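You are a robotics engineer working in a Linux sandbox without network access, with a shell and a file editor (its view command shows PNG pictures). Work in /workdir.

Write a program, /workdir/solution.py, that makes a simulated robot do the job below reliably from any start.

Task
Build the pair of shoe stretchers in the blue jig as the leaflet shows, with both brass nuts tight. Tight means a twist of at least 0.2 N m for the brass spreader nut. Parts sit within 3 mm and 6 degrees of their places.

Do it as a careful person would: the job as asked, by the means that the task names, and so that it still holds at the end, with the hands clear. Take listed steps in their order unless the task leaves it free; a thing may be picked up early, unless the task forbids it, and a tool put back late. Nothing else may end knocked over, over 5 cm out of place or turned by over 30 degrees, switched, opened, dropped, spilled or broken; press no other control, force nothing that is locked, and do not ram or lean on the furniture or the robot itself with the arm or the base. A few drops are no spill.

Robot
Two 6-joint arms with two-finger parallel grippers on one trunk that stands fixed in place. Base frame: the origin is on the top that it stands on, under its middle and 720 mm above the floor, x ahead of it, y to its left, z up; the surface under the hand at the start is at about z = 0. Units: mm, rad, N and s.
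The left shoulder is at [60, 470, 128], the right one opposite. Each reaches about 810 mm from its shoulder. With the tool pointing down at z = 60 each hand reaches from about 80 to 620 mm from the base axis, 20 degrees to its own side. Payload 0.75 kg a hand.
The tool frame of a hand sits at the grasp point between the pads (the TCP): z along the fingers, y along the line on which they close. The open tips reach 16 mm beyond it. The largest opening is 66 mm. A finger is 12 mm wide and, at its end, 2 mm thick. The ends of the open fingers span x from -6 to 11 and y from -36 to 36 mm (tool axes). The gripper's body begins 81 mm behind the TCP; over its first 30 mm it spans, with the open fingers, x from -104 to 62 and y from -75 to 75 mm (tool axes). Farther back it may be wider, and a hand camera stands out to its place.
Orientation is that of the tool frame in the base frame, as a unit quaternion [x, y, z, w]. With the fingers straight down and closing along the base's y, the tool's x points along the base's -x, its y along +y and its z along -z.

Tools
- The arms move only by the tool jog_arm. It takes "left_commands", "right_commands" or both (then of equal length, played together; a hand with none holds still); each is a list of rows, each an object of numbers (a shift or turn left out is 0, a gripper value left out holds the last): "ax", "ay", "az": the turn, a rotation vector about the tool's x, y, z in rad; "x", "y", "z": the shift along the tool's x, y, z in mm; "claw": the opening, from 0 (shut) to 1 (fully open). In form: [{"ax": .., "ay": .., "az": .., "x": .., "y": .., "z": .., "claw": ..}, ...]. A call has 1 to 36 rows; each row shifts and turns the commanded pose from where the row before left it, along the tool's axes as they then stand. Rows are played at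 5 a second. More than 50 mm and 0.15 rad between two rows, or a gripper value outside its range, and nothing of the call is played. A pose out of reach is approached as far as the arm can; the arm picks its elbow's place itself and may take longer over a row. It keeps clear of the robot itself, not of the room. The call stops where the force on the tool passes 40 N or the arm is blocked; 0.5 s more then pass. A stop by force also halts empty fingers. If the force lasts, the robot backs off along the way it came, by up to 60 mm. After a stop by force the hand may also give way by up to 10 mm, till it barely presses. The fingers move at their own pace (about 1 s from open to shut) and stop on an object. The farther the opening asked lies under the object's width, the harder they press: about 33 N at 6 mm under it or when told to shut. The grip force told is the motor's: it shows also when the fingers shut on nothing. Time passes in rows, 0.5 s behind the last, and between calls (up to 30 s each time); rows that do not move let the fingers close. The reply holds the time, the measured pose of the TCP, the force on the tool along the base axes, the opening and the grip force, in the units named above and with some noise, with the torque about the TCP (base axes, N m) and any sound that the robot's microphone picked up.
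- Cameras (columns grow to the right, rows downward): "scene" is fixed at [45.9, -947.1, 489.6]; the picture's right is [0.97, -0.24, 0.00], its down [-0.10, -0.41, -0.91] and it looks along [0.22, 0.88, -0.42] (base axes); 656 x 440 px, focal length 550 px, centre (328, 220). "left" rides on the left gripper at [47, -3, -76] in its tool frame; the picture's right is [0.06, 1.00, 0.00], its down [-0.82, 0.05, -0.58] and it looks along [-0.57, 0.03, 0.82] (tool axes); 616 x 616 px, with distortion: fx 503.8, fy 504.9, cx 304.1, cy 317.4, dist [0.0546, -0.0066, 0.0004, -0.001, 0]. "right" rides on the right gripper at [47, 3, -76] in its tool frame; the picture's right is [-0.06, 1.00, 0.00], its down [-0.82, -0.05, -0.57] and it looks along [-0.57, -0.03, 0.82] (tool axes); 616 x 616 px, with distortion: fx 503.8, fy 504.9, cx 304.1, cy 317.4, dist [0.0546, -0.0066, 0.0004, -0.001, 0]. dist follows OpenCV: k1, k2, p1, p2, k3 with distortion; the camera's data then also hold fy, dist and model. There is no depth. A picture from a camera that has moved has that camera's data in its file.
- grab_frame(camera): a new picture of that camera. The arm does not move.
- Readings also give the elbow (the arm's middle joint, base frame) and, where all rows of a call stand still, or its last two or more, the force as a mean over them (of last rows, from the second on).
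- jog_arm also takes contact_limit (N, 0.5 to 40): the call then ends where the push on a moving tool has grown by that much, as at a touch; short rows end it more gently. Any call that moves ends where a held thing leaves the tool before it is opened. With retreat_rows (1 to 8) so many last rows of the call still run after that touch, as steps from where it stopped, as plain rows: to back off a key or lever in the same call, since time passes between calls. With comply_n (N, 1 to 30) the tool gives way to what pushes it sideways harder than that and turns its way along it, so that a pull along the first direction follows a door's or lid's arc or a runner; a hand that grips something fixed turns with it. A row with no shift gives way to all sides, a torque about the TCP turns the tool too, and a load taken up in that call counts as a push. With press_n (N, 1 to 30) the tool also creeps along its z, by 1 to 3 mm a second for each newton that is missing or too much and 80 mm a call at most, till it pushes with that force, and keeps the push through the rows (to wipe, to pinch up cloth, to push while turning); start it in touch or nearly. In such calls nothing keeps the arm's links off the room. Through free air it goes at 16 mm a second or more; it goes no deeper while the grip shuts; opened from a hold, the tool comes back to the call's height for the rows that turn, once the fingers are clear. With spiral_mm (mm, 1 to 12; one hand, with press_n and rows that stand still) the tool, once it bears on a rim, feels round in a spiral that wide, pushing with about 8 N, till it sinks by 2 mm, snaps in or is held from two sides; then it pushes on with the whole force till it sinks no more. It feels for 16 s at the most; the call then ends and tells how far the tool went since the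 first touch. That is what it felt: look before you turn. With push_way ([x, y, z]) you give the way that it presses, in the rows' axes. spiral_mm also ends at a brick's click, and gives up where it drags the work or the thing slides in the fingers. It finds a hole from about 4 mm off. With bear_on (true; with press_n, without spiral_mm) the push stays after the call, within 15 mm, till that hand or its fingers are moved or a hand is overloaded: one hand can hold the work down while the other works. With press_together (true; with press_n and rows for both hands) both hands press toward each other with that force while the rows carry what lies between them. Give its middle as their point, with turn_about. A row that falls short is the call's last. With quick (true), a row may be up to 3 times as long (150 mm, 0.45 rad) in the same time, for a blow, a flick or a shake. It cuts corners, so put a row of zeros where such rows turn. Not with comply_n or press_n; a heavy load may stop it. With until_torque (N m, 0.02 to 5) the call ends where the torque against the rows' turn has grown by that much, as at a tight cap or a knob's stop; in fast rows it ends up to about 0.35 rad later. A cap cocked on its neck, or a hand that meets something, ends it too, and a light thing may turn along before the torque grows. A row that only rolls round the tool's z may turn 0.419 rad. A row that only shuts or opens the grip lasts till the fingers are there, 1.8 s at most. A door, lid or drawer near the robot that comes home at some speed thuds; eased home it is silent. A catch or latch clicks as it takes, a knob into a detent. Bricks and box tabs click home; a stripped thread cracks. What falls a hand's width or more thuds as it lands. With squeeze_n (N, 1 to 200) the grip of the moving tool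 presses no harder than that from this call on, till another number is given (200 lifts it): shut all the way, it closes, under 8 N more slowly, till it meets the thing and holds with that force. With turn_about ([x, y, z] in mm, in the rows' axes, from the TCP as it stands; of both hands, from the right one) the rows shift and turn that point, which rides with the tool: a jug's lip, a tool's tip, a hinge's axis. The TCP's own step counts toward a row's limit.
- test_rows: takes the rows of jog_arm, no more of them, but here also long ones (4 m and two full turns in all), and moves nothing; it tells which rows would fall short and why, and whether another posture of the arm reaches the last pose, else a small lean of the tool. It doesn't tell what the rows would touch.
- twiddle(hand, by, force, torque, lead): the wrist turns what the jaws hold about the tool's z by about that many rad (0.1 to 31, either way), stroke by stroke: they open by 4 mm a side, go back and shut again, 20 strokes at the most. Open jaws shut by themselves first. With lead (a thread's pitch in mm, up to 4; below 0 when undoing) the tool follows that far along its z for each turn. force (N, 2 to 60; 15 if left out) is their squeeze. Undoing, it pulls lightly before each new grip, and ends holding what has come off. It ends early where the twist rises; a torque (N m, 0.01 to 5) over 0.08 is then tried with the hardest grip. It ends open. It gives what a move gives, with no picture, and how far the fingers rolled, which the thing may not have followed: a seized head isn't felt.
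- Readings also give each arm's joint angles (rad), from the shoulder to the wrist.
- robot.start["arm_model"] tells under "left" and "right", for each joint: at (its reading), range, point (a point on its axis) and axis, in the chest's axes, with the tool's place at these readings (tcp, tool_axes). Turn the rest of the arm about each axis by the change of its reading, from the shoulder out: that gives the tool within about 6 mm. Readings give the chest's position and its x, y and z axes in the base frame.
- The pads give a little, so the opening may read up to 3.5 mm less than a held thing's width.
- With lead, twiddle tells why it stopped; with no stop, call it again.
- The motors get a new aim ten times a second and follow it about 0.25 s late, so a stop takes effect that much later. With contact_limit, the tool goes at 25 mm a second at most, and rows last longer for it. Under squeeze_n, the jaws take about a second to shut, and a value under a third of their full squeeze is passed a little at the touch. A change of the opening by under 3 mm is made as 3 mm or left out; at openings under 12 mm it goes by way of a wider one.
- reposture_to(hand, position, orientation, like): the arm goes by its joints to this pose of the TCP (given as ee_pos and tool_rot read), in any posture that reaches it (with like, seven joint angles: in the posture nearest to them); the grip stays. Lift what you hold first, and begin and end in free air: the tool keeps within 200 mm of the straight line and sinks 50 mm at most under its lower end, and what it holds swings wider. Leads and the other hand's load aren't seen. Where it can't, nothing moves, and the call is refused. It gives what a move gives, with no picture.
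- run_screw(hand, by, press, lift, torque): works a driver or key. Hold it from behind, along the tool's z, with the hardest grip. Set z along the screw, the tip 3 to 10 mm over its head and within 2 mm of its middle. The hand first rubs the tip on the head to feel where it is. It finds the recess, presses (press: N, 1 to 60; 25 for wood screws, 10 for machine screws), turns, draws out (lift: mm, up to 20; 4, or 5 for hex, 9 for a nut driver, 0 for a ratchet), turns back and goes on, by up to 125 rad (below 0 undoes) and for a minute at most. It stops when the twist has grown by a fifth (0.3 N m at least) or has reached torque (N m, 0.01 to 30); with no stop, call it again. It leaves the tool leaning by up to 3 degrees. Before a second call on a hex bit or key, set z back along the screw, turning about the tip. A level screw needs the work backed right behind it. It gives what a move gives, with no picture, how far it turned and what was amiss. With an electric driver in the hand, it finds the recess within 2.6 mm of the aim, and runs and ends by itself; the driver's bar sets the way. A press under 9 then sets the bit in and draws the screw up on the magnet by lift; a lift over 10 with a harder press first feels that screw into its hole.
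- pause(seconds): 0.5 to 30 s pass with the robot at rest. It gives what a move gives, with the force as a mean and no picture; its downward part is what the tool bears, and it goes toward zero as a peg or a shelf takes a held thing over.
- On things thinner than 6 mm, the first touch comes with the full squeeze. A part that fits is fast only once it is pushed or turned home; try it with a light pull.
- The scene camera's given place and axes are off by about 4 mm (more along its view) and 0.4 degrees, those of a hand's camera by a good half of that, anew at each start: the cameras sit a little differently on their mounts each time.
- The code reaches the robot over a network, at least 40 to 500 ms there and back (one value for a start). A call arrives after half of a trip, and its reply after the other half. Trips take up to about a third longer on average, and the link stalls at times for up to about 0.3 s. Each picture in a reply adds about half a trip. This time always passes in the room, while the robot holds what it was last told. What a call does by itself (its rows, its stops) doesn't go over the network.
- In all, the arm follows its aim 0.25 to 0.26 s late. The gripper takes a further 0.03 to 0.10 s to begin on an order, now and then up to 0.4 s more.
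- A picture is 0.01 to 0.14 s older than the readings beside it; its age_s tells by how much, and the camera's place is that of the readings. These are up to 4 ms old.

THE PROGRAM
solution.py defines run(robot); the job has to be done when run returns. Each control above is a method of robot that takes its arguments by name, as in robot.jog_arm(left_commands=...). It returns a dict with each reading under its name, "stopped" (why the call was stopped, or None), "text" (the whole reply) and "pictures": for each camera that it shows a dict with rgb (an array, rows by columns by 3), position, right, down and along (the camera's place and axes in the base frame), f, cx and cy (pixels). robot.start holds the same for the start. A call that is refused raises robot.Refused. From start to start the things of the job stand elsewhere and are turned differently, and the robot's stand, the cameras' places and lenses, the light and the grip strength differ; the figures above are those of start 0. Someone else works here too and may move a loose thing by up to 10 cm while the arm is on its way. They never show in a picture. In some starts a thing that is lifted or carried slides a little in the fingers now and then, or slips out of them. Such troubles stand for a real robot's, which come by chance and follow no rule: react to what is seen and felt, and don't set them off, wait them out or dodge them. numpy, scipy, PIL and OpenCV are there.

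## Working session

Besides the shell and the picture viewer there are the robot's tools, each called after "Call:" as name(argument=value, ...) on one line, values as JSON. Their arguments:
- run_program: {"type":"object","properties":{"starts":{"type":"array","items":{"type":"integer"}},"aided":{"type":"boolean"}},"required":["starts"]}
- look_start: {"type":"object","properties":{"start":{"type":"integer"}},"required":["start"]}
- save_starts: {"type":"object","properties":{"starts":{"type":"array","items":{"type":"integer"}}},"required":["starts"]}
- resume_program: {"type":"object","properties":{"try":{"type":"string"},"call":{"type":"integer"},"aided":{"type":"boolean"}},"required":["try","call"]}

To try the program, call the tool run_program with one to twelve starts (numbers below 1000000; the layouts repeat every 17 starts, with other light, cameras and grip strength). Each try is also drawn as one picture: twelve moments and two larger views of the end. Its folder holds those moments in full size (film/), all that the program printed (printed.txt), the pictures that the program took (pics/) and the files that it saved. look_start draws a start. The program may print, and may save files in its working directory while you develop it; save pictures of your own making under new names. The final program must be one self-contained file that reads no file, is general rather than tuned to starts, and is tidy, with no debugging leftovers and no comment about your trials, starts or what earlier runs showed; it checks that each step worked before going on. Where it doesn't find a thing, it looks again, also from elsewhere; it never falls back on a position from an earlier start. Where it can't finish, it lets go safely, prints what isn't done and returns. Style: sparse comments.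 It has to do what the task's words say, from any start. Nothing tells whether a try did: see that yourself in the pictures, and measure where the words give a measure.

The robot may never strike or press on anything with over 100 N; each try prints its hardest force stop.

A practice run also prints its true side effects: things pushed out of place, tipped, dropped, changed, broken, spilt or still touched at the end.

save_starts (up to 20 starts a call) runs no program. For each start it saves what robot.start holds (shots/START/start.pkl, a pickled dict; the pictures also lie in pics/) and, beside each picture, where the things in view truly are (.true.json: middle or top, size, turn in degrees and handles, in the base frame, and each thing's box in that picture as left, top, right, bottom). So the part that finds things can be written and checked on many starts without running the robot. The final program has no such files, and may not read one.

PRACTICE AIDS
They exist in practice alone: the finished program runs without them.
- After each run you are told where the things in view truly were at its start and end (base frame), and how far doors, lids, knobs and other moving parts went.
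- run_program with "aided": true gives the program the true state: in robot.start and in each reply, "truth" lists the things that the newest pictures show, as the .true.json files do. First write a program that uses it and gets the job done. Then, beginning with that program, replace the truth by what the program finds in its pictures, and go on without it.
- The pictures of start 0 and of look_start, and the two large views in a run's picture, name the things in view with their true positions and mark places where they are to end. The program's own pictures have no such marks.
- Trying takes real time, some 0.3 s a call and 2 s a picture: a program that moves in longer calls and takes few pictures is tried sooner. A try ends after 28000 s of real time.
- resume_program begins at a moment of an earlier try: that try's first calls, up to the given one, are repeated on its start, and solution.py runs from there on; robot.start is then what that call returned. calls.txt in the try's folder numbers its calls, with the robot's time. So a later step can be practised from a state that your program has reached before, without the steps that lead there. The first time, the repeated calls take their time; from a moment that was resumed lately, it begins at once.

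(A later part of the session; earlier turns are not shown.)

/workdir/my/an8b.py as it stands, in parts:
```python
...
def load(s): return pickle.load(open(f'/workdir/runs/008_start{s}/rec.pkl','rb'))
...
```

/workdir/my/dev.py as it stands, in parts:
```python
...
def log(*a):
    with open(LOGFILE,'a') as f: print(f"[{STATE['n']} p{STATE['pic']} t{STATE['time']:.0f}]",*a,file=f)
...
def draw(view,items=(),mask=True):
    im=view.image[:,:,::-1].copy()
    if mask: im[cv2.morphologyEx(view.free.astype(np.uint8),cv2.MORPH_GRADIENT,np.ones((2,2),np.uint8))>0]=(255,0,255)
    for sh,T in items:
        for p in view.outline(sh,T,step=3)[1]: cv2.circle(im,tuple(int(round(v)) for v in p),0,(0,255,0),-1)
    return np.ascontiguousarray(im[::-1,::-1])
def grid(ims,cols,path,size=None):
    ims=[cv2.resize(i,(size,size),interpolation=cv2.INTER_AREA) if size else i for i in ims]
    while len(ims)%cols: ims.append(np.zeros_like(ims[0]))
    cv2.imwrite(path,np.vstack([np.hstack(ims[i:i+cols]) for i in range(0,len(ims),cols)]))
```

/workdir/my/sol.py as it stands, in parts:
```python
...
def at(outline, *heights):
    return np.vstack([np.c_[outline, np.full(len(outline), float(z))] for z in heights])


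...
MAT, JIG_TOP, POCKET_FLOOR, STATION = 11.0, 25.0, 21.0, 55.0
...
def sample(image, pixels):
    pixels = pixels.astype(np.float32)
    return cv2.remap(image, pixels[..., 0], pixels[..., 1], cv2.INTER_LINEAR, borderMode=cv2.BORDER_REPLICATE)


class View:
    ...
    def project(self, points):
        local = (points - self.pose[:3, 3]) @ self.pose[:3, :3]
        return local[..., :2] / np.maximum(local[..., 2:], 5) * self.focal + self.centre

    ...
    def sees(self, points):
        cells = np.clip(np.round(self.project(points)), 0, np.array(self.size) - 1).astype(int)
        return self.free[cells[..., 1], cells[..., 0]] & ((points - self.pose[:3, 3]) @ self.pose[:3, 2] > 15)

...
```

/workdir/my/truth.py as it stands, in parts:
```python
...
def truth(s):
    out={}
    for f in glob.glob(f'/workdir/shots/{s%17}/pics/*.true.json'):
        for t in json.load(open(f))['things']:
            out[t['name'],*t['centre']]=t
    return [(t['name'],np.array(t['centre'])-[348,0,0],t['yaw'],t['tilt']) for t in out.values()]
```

```bash
cd /workdir/my && cat src/f_cell.py dev.py truth.py ed.py build.sh; cat ../solution.py; ls ../runs | tail -30
```

```text
# ---------------------------------------------------------------- moving among things

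HAND_PLANES = [planes_of(points) for points in HAND_BODY]
FINGER_PLANES = planes_of(FINGER)
HAND_POINTS = np.vstack([skin(points, 16.0) for points in HAND_BODY])
FINGER_POINTS = skin(FINGER, 7.0)


def hand_distance(points, opening):
    """How far points, given in the tool's frame, keep from the hand."""
    points = points[(np.abs(points - [-23, 0, -107]) < [115, 106, 153]).all(1)]
    if not len(points):
        return 30.0
    folded = np.c_[points[:, 0], np.abs(points[:, 1]) - opening / 2, points[:, 2]]
    upper = points[points[:, 2] < -33]
    return min([30.0, outside(FINGER_PLANES, folded).min()]
               + [outside(planes, upper).min() for planes in HAND_PLANES if len(upper)])


class Cell:
    """The two arms and what is known of the things around them."""

    def __init__(self, robot):
        self.arms = [Arm(robot, 'left'), Arm(robot, 'right')]
        self.parts, self.fixtures, self.ceiling = [], [], 110.0
        self.pegs = PEGS.surface
        self.random = np.random.default_rng(0)
        for arm in self.arms:
            arm.follow([self.rest(arm)], MAX_OPENING)

    @staticmethod
    def rest(arm):
        return inverse(shift(230, -arm.side * 150, 90) @ DOWN, arm.side)

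    def furnish(self):
        base = self.arms[0].root @ make(-self.arms[0].shoulder)
        solids = [BOARD, JIG.hull, apply(base, at(ring(0, 0, 55), -10, 70)), apply(base, at(ring(0, 0, 35), 0, 500)),
                  np.vstack([at(box(170, 420, -275, 275), 0), at(box(340, 420, -275, 275), 280)])]
        for arm in self.arms:
            solids += [apply(arm.root, at(ring(0, 0, 90), -128, 60)), apply(arm.root, at(box(-110, 110, -110, 110), -138, -108))]
        self.fixtures = [planes_of(points) for points in solids]

    def blockers(self, but=None):
        return [(part.shape, part.pose) for part in self.parts if part is not but and part.pose is not None]

    def clearance(self, tool, opening, load=None, ignore=None):
        """The least gap between the hand, with a load given as (shape, pose in the hand), and its surroundings."""
        mine = [FINGER_POINTS + Y * opening / 2, (FINGER_POINTS + Y * opening / 2) * [1, -1, 1], HAND_POINTS]
        if load:
            mine.append(apply(load[1], load[0].sparse))
        mine = apply(tool, np.vstack(mine))
        gap = mine[:, 2].min() - self.ceiling
        low, high = mine.min(0), mine.max(0)
        for planes in self.fixtures:
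            if ((np.where(planes[:, :3] > 0, low, high) * planes[:, :3]).sum(1) + planes[:, 3]).max() < 30:
                gap = min(gap, outside(planes, mine).min())
        near = [part.points for part in self.parts if part is not ignore and part.pose is not None] + [self.pegs]
        near = np.vstack(near)
        near = apply(inv(tool), near[((near > low - 30) & (near < high + 30)).all(1)])
        gap = min(gap, hand_distance(near, opening))
        if load and len(near):
            near = apply(inv(load[1]), near)
            near = near[norm(near - load[0].middle) < load[0].radius + 30]
            if len(near):
                gap = min(gap, outside(load[0].envelope, near).min())
        return gap

    def travel(self, arm, goal, opening=None):
        """Go to joint readings by the lowest arch that keeps clear of everything."""
        span, width = goal - arm.q, max(arm.opening, opening or 0)
        count = int(max(norm(arm.tool(goal)[:3, 3] - arm.tool()[:3, 3]) / 40, np.abs(span).max() / 0.13)) + 2
        wanted = min(14, *(self.clearance(arm.tool(q), width, arm.load) - 2 for q in (arm.q, goal)))
        best = (-np.inf, None)
        for lift, steep in ((0, 0), (.07, 0), (.15, 0), (.07, 1), (.15, 1), (.28, 0), (.28, 1), (.45, 1)):
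            t = np.linspace(0, 1, count + 1)
            arch = np.minimum(1, 4 * np.minimum(t, 1 - t))
            if steep:
                t, arch = np.r_[0, 0, t, 1, 1], np.r_[0, .5, np.ones(count + 1), .5, 0]
            path = arm.q + t[:, None] * span + arch[:, None] * lift * np.array([0, -1, 0, 0, 0.7, 0])
            path[1:-1] = np.clip(path[1:-1], LOWEST, HIGHEST)
            gap = np.inf
            for tool in arm.tool(np.vstack([path[1:-1], (path[1:] + path[:-1]) / 2])):
                gap = min(gap, self.clearance(tool, width, arm.load))
                if gap <= best[0]:
                    break
            best = max(best, (gap, path), key=lambda option: option[0])
            if gap >= wanted:
                break
        if best[0] < min(wanted, 3) - 3:
            raise Trouble(f'the {arm.name} arm finds no free way')
        arm.follow([*best[1][1:], goal], opening)

    def use(self, arm):
        other = self.arms[arm is self.arms[0]]
        if np.abs(other.q - self.rest(other)).max() > 0.1:
            self.travel(other, self.rest(other))

    def snap(self, arm):
        view = View(arm, arm.picture())
        held = [(arm.load[0], view.tool @ arm.load[1])] if arm.load else []
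        calibrate(view, self.blockers() + held)
        return view

    def viewpoints(self, arm, targets, distances, pitches=degrees(-10, 35, 15)):
        """Joint readings and camera poses from which the arm can look straight at the targets."""
        facing = (turn(Z, degrees(0, 340, 20))[:, None] @ turn(Y, pitches) @ DOWN).reshape(-1, 4, 4)
        facing = facing @ make(rotation=arm.eye[:3, :3])
        cameras = np.concatenate([make(target) @ facing @ shift(z=-d) for target in targets for d in distances])
        q, margin = arm.solve(cameras @ inv(arm.eye))
        return q[margin > 0], cameras[margin > 0]

    def visit(self, arm, q, cost, gap=20):
        """Take a picture from the cheapest free one of these joint readings. Gives it with its index."""
        self.use(arm)
        for i in np.argsort(cost)[:150]:
            if np.isfinite(cost[i]) and self.clearance(arm.tool(q[i]), MAX_OPENING) > gap:
                self.travel(arm, q[i], MAX_OPENING)
                return self.snap(arm), i
        raise Trouble(f'the {arm.name} arm finds no place to look from')

    def learn_arm(self, arm):
        probe = View(arm, arm.first)
        for distance, x in itertools.product((390, 430), (330, 260, 400)):
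            q, cameras = self.viewpoints(arm, [(x, 0, JIG_TOP)], [distance], degrees(-10, 30, 5))
            rim = at(skin(at(JIG_RIM, 0, 1), 20)[:, :2] * 1.15, JIG_TOP) + X * x
            shown = np.array([probe.sees(rim).mean() for probe.pose in cameras])
            self.use(arm)
            arm.follow([q[np.argmax(shown - cameras[:, 2, 2] - 0.03 * norm(q - arm.q))]] * 2)
            view = View(arm, arm.picture())
            jig = find_jig(view)
            if jig is not None:
                arm.base = inv(jig) @ arm.base
                view.update()
                if calibrate(view, ()):
                    break
                arm.base = make(arm.shoulder)
        else:
            raise Trouble('the jig is not to be seen')
        q, cameras = self.viewpoints(arm, [(x, arm.side * 25, JIG_TOP) for x in (-50, 40)], (230, 280, 340))
        jacobians, rim = arm.camera_model(q)[1], skin(at(JIG_RIM, JIG_TOP - 1, JIG_TOP), 20)
        rim = rim[(np.abs(rim[:, :2]) > JIG_RIM.max(0) - 10).any(1)]
        shown = np.array([probe.sees(rim).mean() for probe.pose in cameras])
        fixed = 20 * np.maximum(0.4 - shown, 0) + 0.3 * np.maximum(-arm.side * cameras[:, 1, 3] - 50, 0)
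        for _ in range(16):
            spread, span = arm.doubt(cameras, jacobians)
            news = np.linalg.slogdet(np.linalg.inv(VIEW_NOISE) @ spread)[1]
            risk = np.maximum(span - 45 * shown, 0) * (span > 10)
            fixed[self.visit(arm, q, fixed + 0.5 * risk + 0.5 * norm((q - arm.q) * TRAVEL) - news)[1]] = np.inf
            if len(arm.sightings) >= 9:
                return
        raise Trouble(f'the {arm.name} camera does not make out the jig')

    def survey(self, arm):
        """Pictures that show every place on the arm's side of the table twice."""
        grid = np.mgrid[-290:231:40, -20:521:40].reshape(2, -1).T * [1, arm.side] + self.random.uniform(-15, 15, 2)
        places = at(grid, 20)
        places = places[np.all([outside(planes, places) > 10 for planes in self.fixtures[2:]], 0)]
        q, cameras = self.viewpoints(arm, places[self.random.permutation(len(places))[:70]], (310,), degrees(10, 35, 12))
        probe, shown = View(arm, arm.first), []
        around = places[:, None] + at(ring(0, 0, 45, 6), 0)
        for probe.pose in cameras:
            shown.append(probe.sees(around).all(1) & (unit(probe.pose[:3, 3] - places)[:, 2] > 0.75))
        shown, views = np.array(shown), []
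        need = 2.0 * shown.any(0)
        while len(views) < 14 and (shown @ need).max() > 5:
            view, i = self.visit(arm, q, -(shown @ need) / (4 + norm((q - arm.q) * TRAVEL)))
            views.append(view)
            need = np.where(shown[i], (need > 1) * 0.5, need)
            shown[norm(cameras[:, :3, 3] - cameras[i, :3, 3]) < 50] = False
        return views


# development wrapper: logs every call, keeps replies for offline replay
import os, sys, time, pickle, traceback
os.environ.setdefault('OPENBLAS_NUM_THREADS','1')
import numpy as np, cv2
np.set_printoptions(precision=2,suppress=True,linewidth=200)
LOGFILE='log.txt'
STATE=dict(n=0,pic=-1,time=0)
def log(*a):
    with open(LOGFILE,'a') as f: print(f"[{STATE['n']} p{STATE['pic']} t{STATE['time']:.0f}]",*a,file=f)
class Recorder:
    def __init__(s,robot):
        s.robot=robot; s.start=robot.start; s.Refused=robot.Refused; s.f=open('tape.pkl','wb'); os.makedirs('tp',exist_ok=True)
    def __getattr__(s,name):
        def call(**kw):
            r=getattr(s.robot,name)(**kw); STATE['n']+=1; STATE['time']=r.get('time',STATE['time'])
            d=dict(r)
            if d.get('pictures'):
                d['pictures']={}
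                for k,p in r['pictures'].items():
                    STATE['pic']+=1; cv2.imwrite(f"tp/{STATE['pic']}.png",p['rgb'][:,:,::-1],[cv2.IMWRITE_PNG_COMPRESSION,1]); d['pictures'][k]={**p,'rgb':STATE['pic']}
            pickle.dump((name,kw,d),s.f); s.f.flush()
            if r.get('stopped'): log('STOPPED',name,r['stopped'])
            return r
        return call
class End(BaseException): pass
def tape(run):
    f=open(f'{run}/tape.pkl','rb'); out=[]
    while True:
        try: out.append(pickle.load(f))
        except EOFError: return out
class Player:
    class Refused(Exception): pass
    def __init__(s,run,until=10**9): s.run=run; s.t=tape(run)[:until]; s.i=0; s.start={}; STATE.update(n=0,pic=-1,time=0)
    def __getattr__(s,name):
        def call(**kw):
            if s.i>=len(s.t): raise End('tape ended')
            n,k,d=s.t[s.i]; s.i+=1
            if n!=name or set(k)!=set(kw): raise End(f'diverged at {s.i}: {n} {list(k)} vs {name} {list(kw)}')
            d=dict(d); STATE['n']+=1; STATE['time']=d.get('time',STATE['time'])
            if d.get('pictures'):
                d['pictures']={c:{**p,'rgb':cv2.imread(f"{s.run}/tp/{p['rgb']}.png")[:,:,::-1].copy()} for c,p in d['pictures'].items()}; STATE['pic']+=1
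            return d
        return call
def draw(view,items=(),mask=True):
    im=view.image[:,:,::-1].copy()
    if mask: im[cv2.morphologyEx(view.free.astype(np.uint8),cv2.MORPH_GRADIENT,np.ones((2,2),np.uint8))>0]=(255,0,255)
    for sh,T in items:
        for p in view.outline(sh,T,step=3)[1]: cv2.circle(im,tuple(int(round(v)) for v in p),0,(0,255,0),-1)
    return np.ascontiguousarray(im[::-1,::-1])
def grid(ims,cols,path,size=None):
    ims=[cv2.resize(i,(size,size),interpolation=cv2.INTER_AREA) if size else i for i in ims]
    while len(ims)%cols: ims.append(np.zeros_like(ims[0]))
    cv2.imwrite(path,np.vstack([np.hstack(ims[i:i+cols]) for i in range(0,len(ims),cols)]))
import json,glob,numpy as np
def truth(s):
    out={}
    for f in glob.glob(f'/workdir/shots/{s%17}/pics/*.true.json'):
        for t in json.load(open(f))['things']:
            out[t['name'],*t['centre']]=t
    return [(t['name'],np.array(t['centre'])-[348,0,0],t['yaw'],t['tilt']) for t in out.values()]
import glob
def sub(old,new,count=1):
    hits=[p for p in sorted(glob.glob('/workdir/my/src/*.py')) if old in open(p).read()]
    assert len(hits)==1, (hits,old[:80])
    s=open(hits[0]).read(); assert count==0 or s.count(old)==count,(s.count(old),old[:80]); open(hits[0],'w').write(s.replace(old,new))
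def between(a,b,new):
    hits=[p for p in sorted(glob.glob('/workdir/my/src/*.py')) if a in open(p).read()]
    assert len(hits)==1,(hits,a)
    s=open(hits[0]).read(); assert s.count(a)==1,a; i=s.index(a); j=s.index(b,i+len(a)) if b else len(s); open(hits[0],'w').write(s[:i]+new+s[j:])
#!/bin/bash
cd /workdir/my; cat src/[a-z]_*.py > sol.py
import sys; sys.path.insert(0,'/workdir/my')
from dev import *
import sol
from sol import *
def run(robot):
    robot=Recorder(robot) if not isinstance(robot,Player) else robot
    cal=sol.calibrate
    def c2(view,bl):
        t=time.process_time(); before=view.pose.copy(); ok=cal(view,bl); log('cal',view.arm.name,ok,log6(inv(before)@view.pose)*[1,1,1,1e3,1e3,1e3],round(t,1)); return ok
    sol.calibrate=c2
    cell=Cell(robot); views=[]
    for arm in cell.arms: cell.learn_arm(arm); log(arm.errors*([1e3]*6+[1,1,1,1e3,1e3,1e3]*2)); log(np.sqrt(np.diag(arm.spread))*([1e3]*6+[1,1,1,1e3,1e3,1e3]*2))
    cell.furnish()
    for arm in cell.arms[::-1]: views+=cell.survey(arm); log(arm.errors*([1e3]*6+[1,1,1,1e3,1e3,1e3]*2))
    for v in views: v.update()
    for a in cell.arms: a.robot=None
    pickle.dump((cell,views),open('cell.pkl','wb'))
    import resource; log('rss',resource.getrusage(0).ru_maxrss/1024,'cpu',time.process_time())
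002_start1
003_start0
004_start0
005_start1
005_start2
005_start3
005_start4
006_start3
006_start5
006_start7
007_start8
007_start9
008_start0
008_start1
008_start2
008_start3
009_start0
009_start1
010_start5
011_start0
011_start10
011_start13
011_start15
011_start4
011_start5
011_start6
011_start7
011_start9
```

```bash
cd /workdir/my && cat > t4.py <<'EOF'
import sys,pickle
from dev import *
from sol import *
from truth import truth
import sol
s=int(sys.argv[1])
cell,views=pickle.load(open(f'../runs/011_start{s}/cell.pkl','rb'))
print(len(views),[ (v.arm.name[0]) for v in views])
for t in truth(s): print(t)
grid([draw(v) for v in views],7,'/workdir/my/o.png',250)
EOF
python t4.py 5; ls ../runs/011_start5; cat t3.py | head -40
```

```text
27 ['r', 'r', 'r', 'r', 'r', 'r', 'r', 'r', 'r', 'r', 'r', 'r', 'r', 'l', 'l', 'l', 'l', 'l', 'l', 'l', 'l', 'l', 'l', 'l', 'l', 'l', 'l']
('stretcher spine', array([ -5., 175.,  39.]), -90.0, 0)
('cedar toe half', array([  59., -233.,   27.]), -90.0, 0)
('cedar toe half', array([  59., -166.,   27.]), -90.0, 0)
('cedar heel block', array([-127., -381.,   32.]), -175.0, 0)
('spreader wedge', array([209., 267.,  14.]), -73.0, 180)
('stretcher spine', array([ -5., 270.,  39.]), -90.0, 0)
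('cedar toe half', array([  24., -483.,   17.]), -36.0, 90)
('cedar toe half', array([  59., -301.,   27.]), -90.0, 0)
('cedar heel block', array([ -92., -160.,   32.]), -5.0, 0)
('spreader wedge', array([117., 460.,  15.]), 22.0, 90)
('brass spreader nut', array([-147.,  431.,   11.]), 114.0, 29)
('brass spreader nut', array([-136., -243.,   17.]), 127.0, 0)
('stretcher jig', array([ 0.,  0., 18.]), -90.0, 0)
('stretcher board', array([ 0.,  0., 11.]), -90.0, 0)
('leaflet', array([271., -59., 133.]), -88.0, 0)
calls.txt
cell.pkl
film
film.png
log.txt
pics
printed.txt
solution.py
tape.pkl
tp
from dev import *
from sol import *
from truth import truth
SH={'stretcher spine':[spine_shape()],'cedar toe half':[toe_shape(1),toe_shape(-1)],'cedar heel block':[heel_shape()],'spreader wedge':[wedge_shape()],'brass spreader nut':[nut_shape()]}
P={}
for s in (0,5,6,7,9,10,13,15):
    cell,views=pickle.load(open(f'/workdir/runs/011_start{s}/cell.pkl','rb'))
    f=lambda c:(lambda l:np.c_[l[:,0]-l[:,1],l[:,2]-l[:,1],l[:,1]])(np.log(c+4.))
    g=np.mgrid[-280:200:15,-500:500:15].reshape(2,-1).T
    m=(abs(g[:,0])<140)&(abs(g[:,1])<410)&(abs(g[:,1])>115); t=((abs(g[:,0])>160)&(g[:,0]<170)|(abs(g[:,1])>430))&((g[:,0]>-150)|(abs(abs(g[:,1])-220)<120)); j=(abs(g[:,0])<125)&(abs(g[:,1])<95)
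    def get(v,Q):
        Q=Q[v.sees(Q)]; return f(sample(cv2.GaussianBlur(v.image,(0,0),1),v.project(Q)[None])[0]) if len(Q) else np.zeros((0,3))
    for arm in cell.arms:
        arm.ref=np.median(np.vstack([get(v,at(g[m],11)) for v in views if v.arm is arm]),0)
    for v in views:
        for k,Q in(('mat',at(g[m],11)),('table',at(g[t],0)),('jig',at(g[j],25))): P.setdefault(k,[]).append(get(v,Q)-v.arm.ref)
    for name,c,yaw,tilt in truth(s):
        if name not in SH or tilt>3: continue
        V=[v for v in views if v.sees(c[None])[0]]
        r=[(align(sh,make(c)@turn(Z,np.radians(yaw+90))@make(-sh.middle),V,(6,4,3),stiffness(3,3,3,.05,.05,.05)),sh) for sh in SH[name]]
        (T,sc,_),sh=max(r,key=lambda a:a[0][1])
        print(name.split()[-1][:3],round(sc,2),end='; ')
        for v in V:
            im=np.zeros((616,616),np.uint8)
            for co in sh.corners: cv2.fillConvexPoly(im,cv2.convexHull(v.project(apply(T,co)).astype(np.int32)),1)
            k=(cv2.erode(im,np.ones((5,5)))>0)&v.free
            P.setdefault(name,[]).append(f(cv2.GaussianBlur(v.image,(0,0),1)[k][::7])-v.arm.ref)
    print()
ims=[]
for k,v in P.items():
    v=np.vstack(v); print(k,len(v),'r',np.percentile(v[:,0],[3,20,50,80,97]),'b',np.percentile(v[:,1],[3,20,50,80,97]),'L',np.percentile(v[:,2],[3,20,50,80,97]))
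    h=np.histogram2d(-v[:,1],v[:,0],bins=(240,240),range=((-.5,1.1),(-.5,1.1)))[0]; im=cv2.cvtColor((255*(h/h.max())**.35).astype(np.uint8),cv2.COLOR_GRAY2BGR)
    for i in range(0,240,15): im[i,::3]=im[::3,i]=(0,0,255) if i==75 else (90,60,0)
    cv2.putText(im,k[-10:],(100,15),0,.5,(0,255,0)); ims.append(im)
grid(ims,4,'a.png')
```

View /workdir/my/o.png

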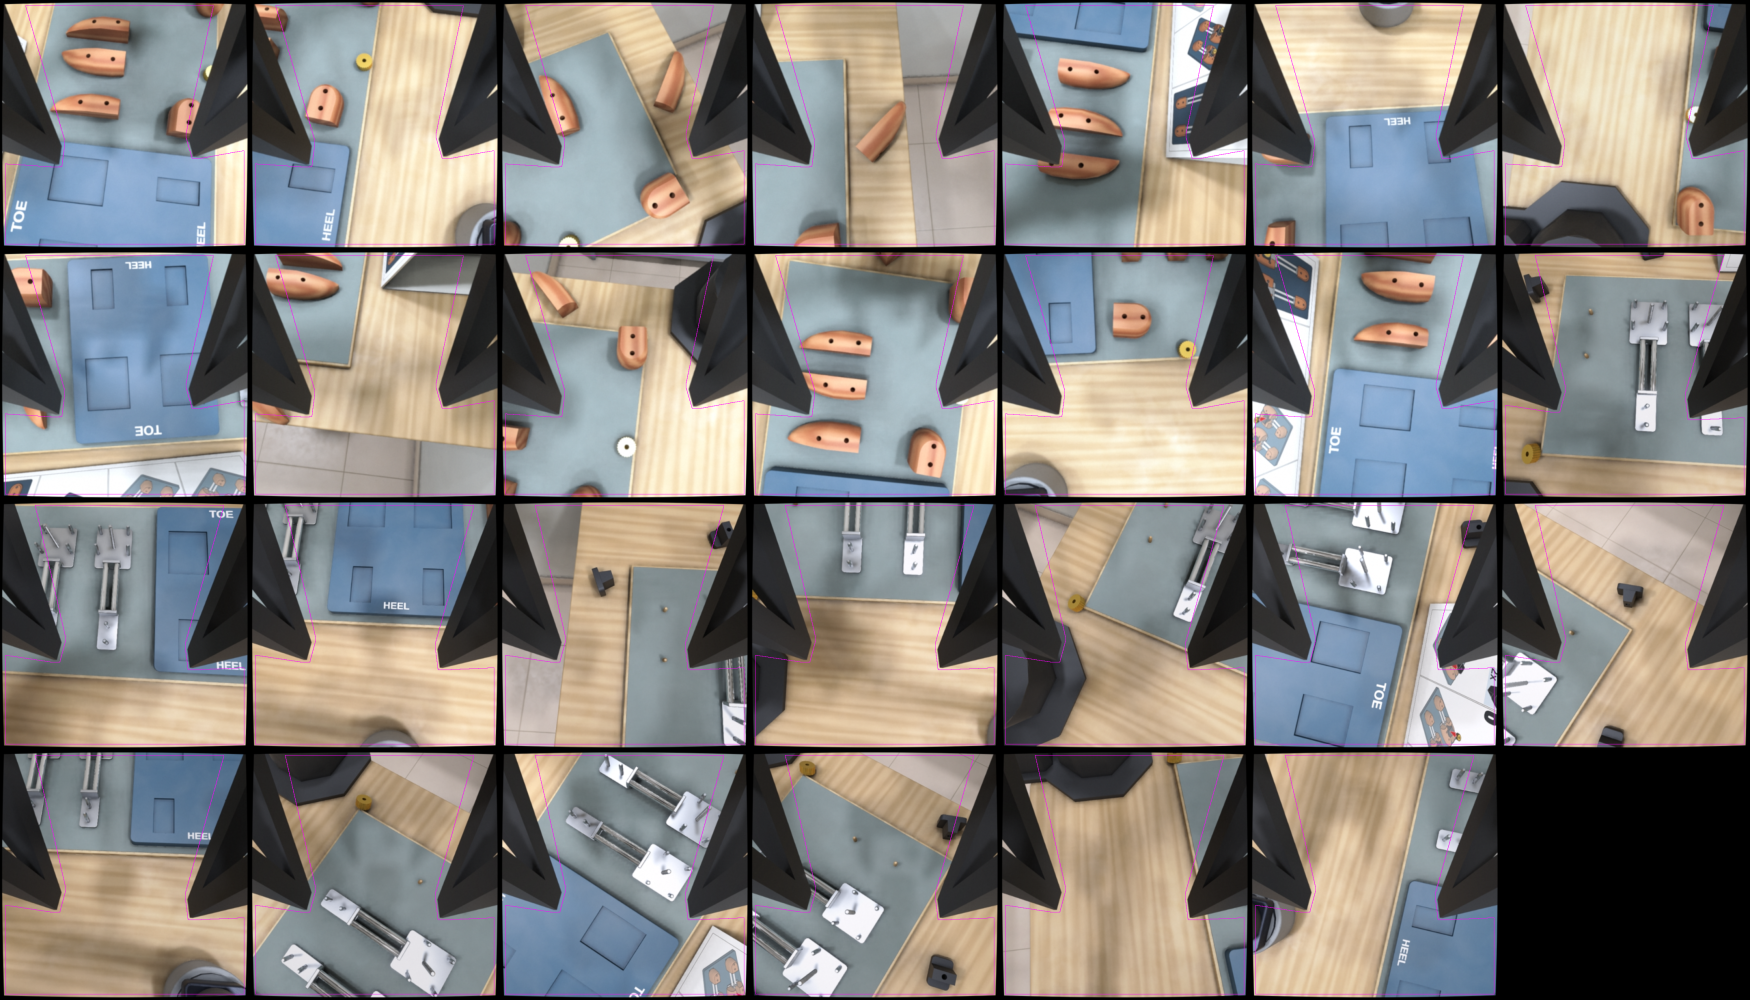

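```bash
cd /workdir/my && cat > t5.py <<'EOF'
import sys,pickle
from dev import *
from sol import *
def load(s):
    cell,views=pickle.load(open(f'../runs/011_start{s}/cell.pkl','rb'))
    g=at(np.mgrid[-130:131:20,-390:391:20].reshape(2,-1).T,MAT); g=g[abs(g[:,1])>125]
    for a in cell.arms:
        c=[]
        for v in views:
            if v.arm is a and v.sees(g).any():
                l=np.log(sample(v.image,v.project(g[v.sees(g)])[None])[0]+np.float32(4)); c.append(l-l[:,1:2]*[1,0,1])
        a.mat=np.median(np.vstack(c),0)
    return cell,views
def ev(v):
    l=np.log(cv2.GaussianBlur(v.image,(0,0),1)+np.float32(4)); r,L,b=np.moveaxis(l-l[...,1:2]*[1,0,1]-v.arm.mat,-1,0)
    cedar=(r+.45*b-.2)/.05
    grey=np.minimum((r-.035)/.02,np.minimum((b+.11)/.04,(.2-r)/.04))
    white=np.minimum((L-.5)/.1,np.minimum((b+.11)/.04,(.2-r)/.04))
    brass=(-b-1.3*r-.12)/.06
    black=np.maximum(np.minimum(grey,(-.2-L)/.1),np.minimum((-1.-L)/.2,-cedar))
    return [np.clip(x,-1,1) for x in (cedar,np.maximum(grey,white),np.maximum(brass,white),black)]
if __name__=='__main__':
    ims=[]
    for s,idx in ((5,(10,17)),(0,(1,15)),(7,(2,16)),(13,(0,14)),(15,(3,17)),(9,(1,18))):
        cell,views=load(s); print([a.mat for a in cell.arms])
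        for i in idx:
            v=views[i]; c,g,br,bl=[(x+1)/2 for x in ev(v)]
            im=(c[...,None]*[0,0,255]+(g*(1-br)*(1-bl))[...,None]*[255,255,255]+br[...,None]*[0,220,255]+bl[...,None]*[255,60,0]).clip(0,255).astype(np.uint8)*v.free[...,None]
            ims+=[draw(v),np.ascontiguousarray(im[::-1,::-1])]
    grid(ims,6,'o.png',280)
EOF
python t5.py
```

```text
[array([-0.08,  5.  ,  0.02]), array([-0.1 ,  5.13,  0.03])]
[array([-0.12,  5.11, -0.02]), array([-0.11,  5.04, -0.01])]
[array([-0.02,  5.17, -0.09]), array([-0.13,  5.15, -0.03])]
[array([-0.09,  4.79, -0.08]), array([-0.05,  4.88, -0.11])]
[array([-0.06,  4.78, -0.07]), array([-0.07,  4.92, -0.1 ])]
[array([-0.12,  4.87,  0.02]), array([-0.06,  4.91, -0.02])]
```

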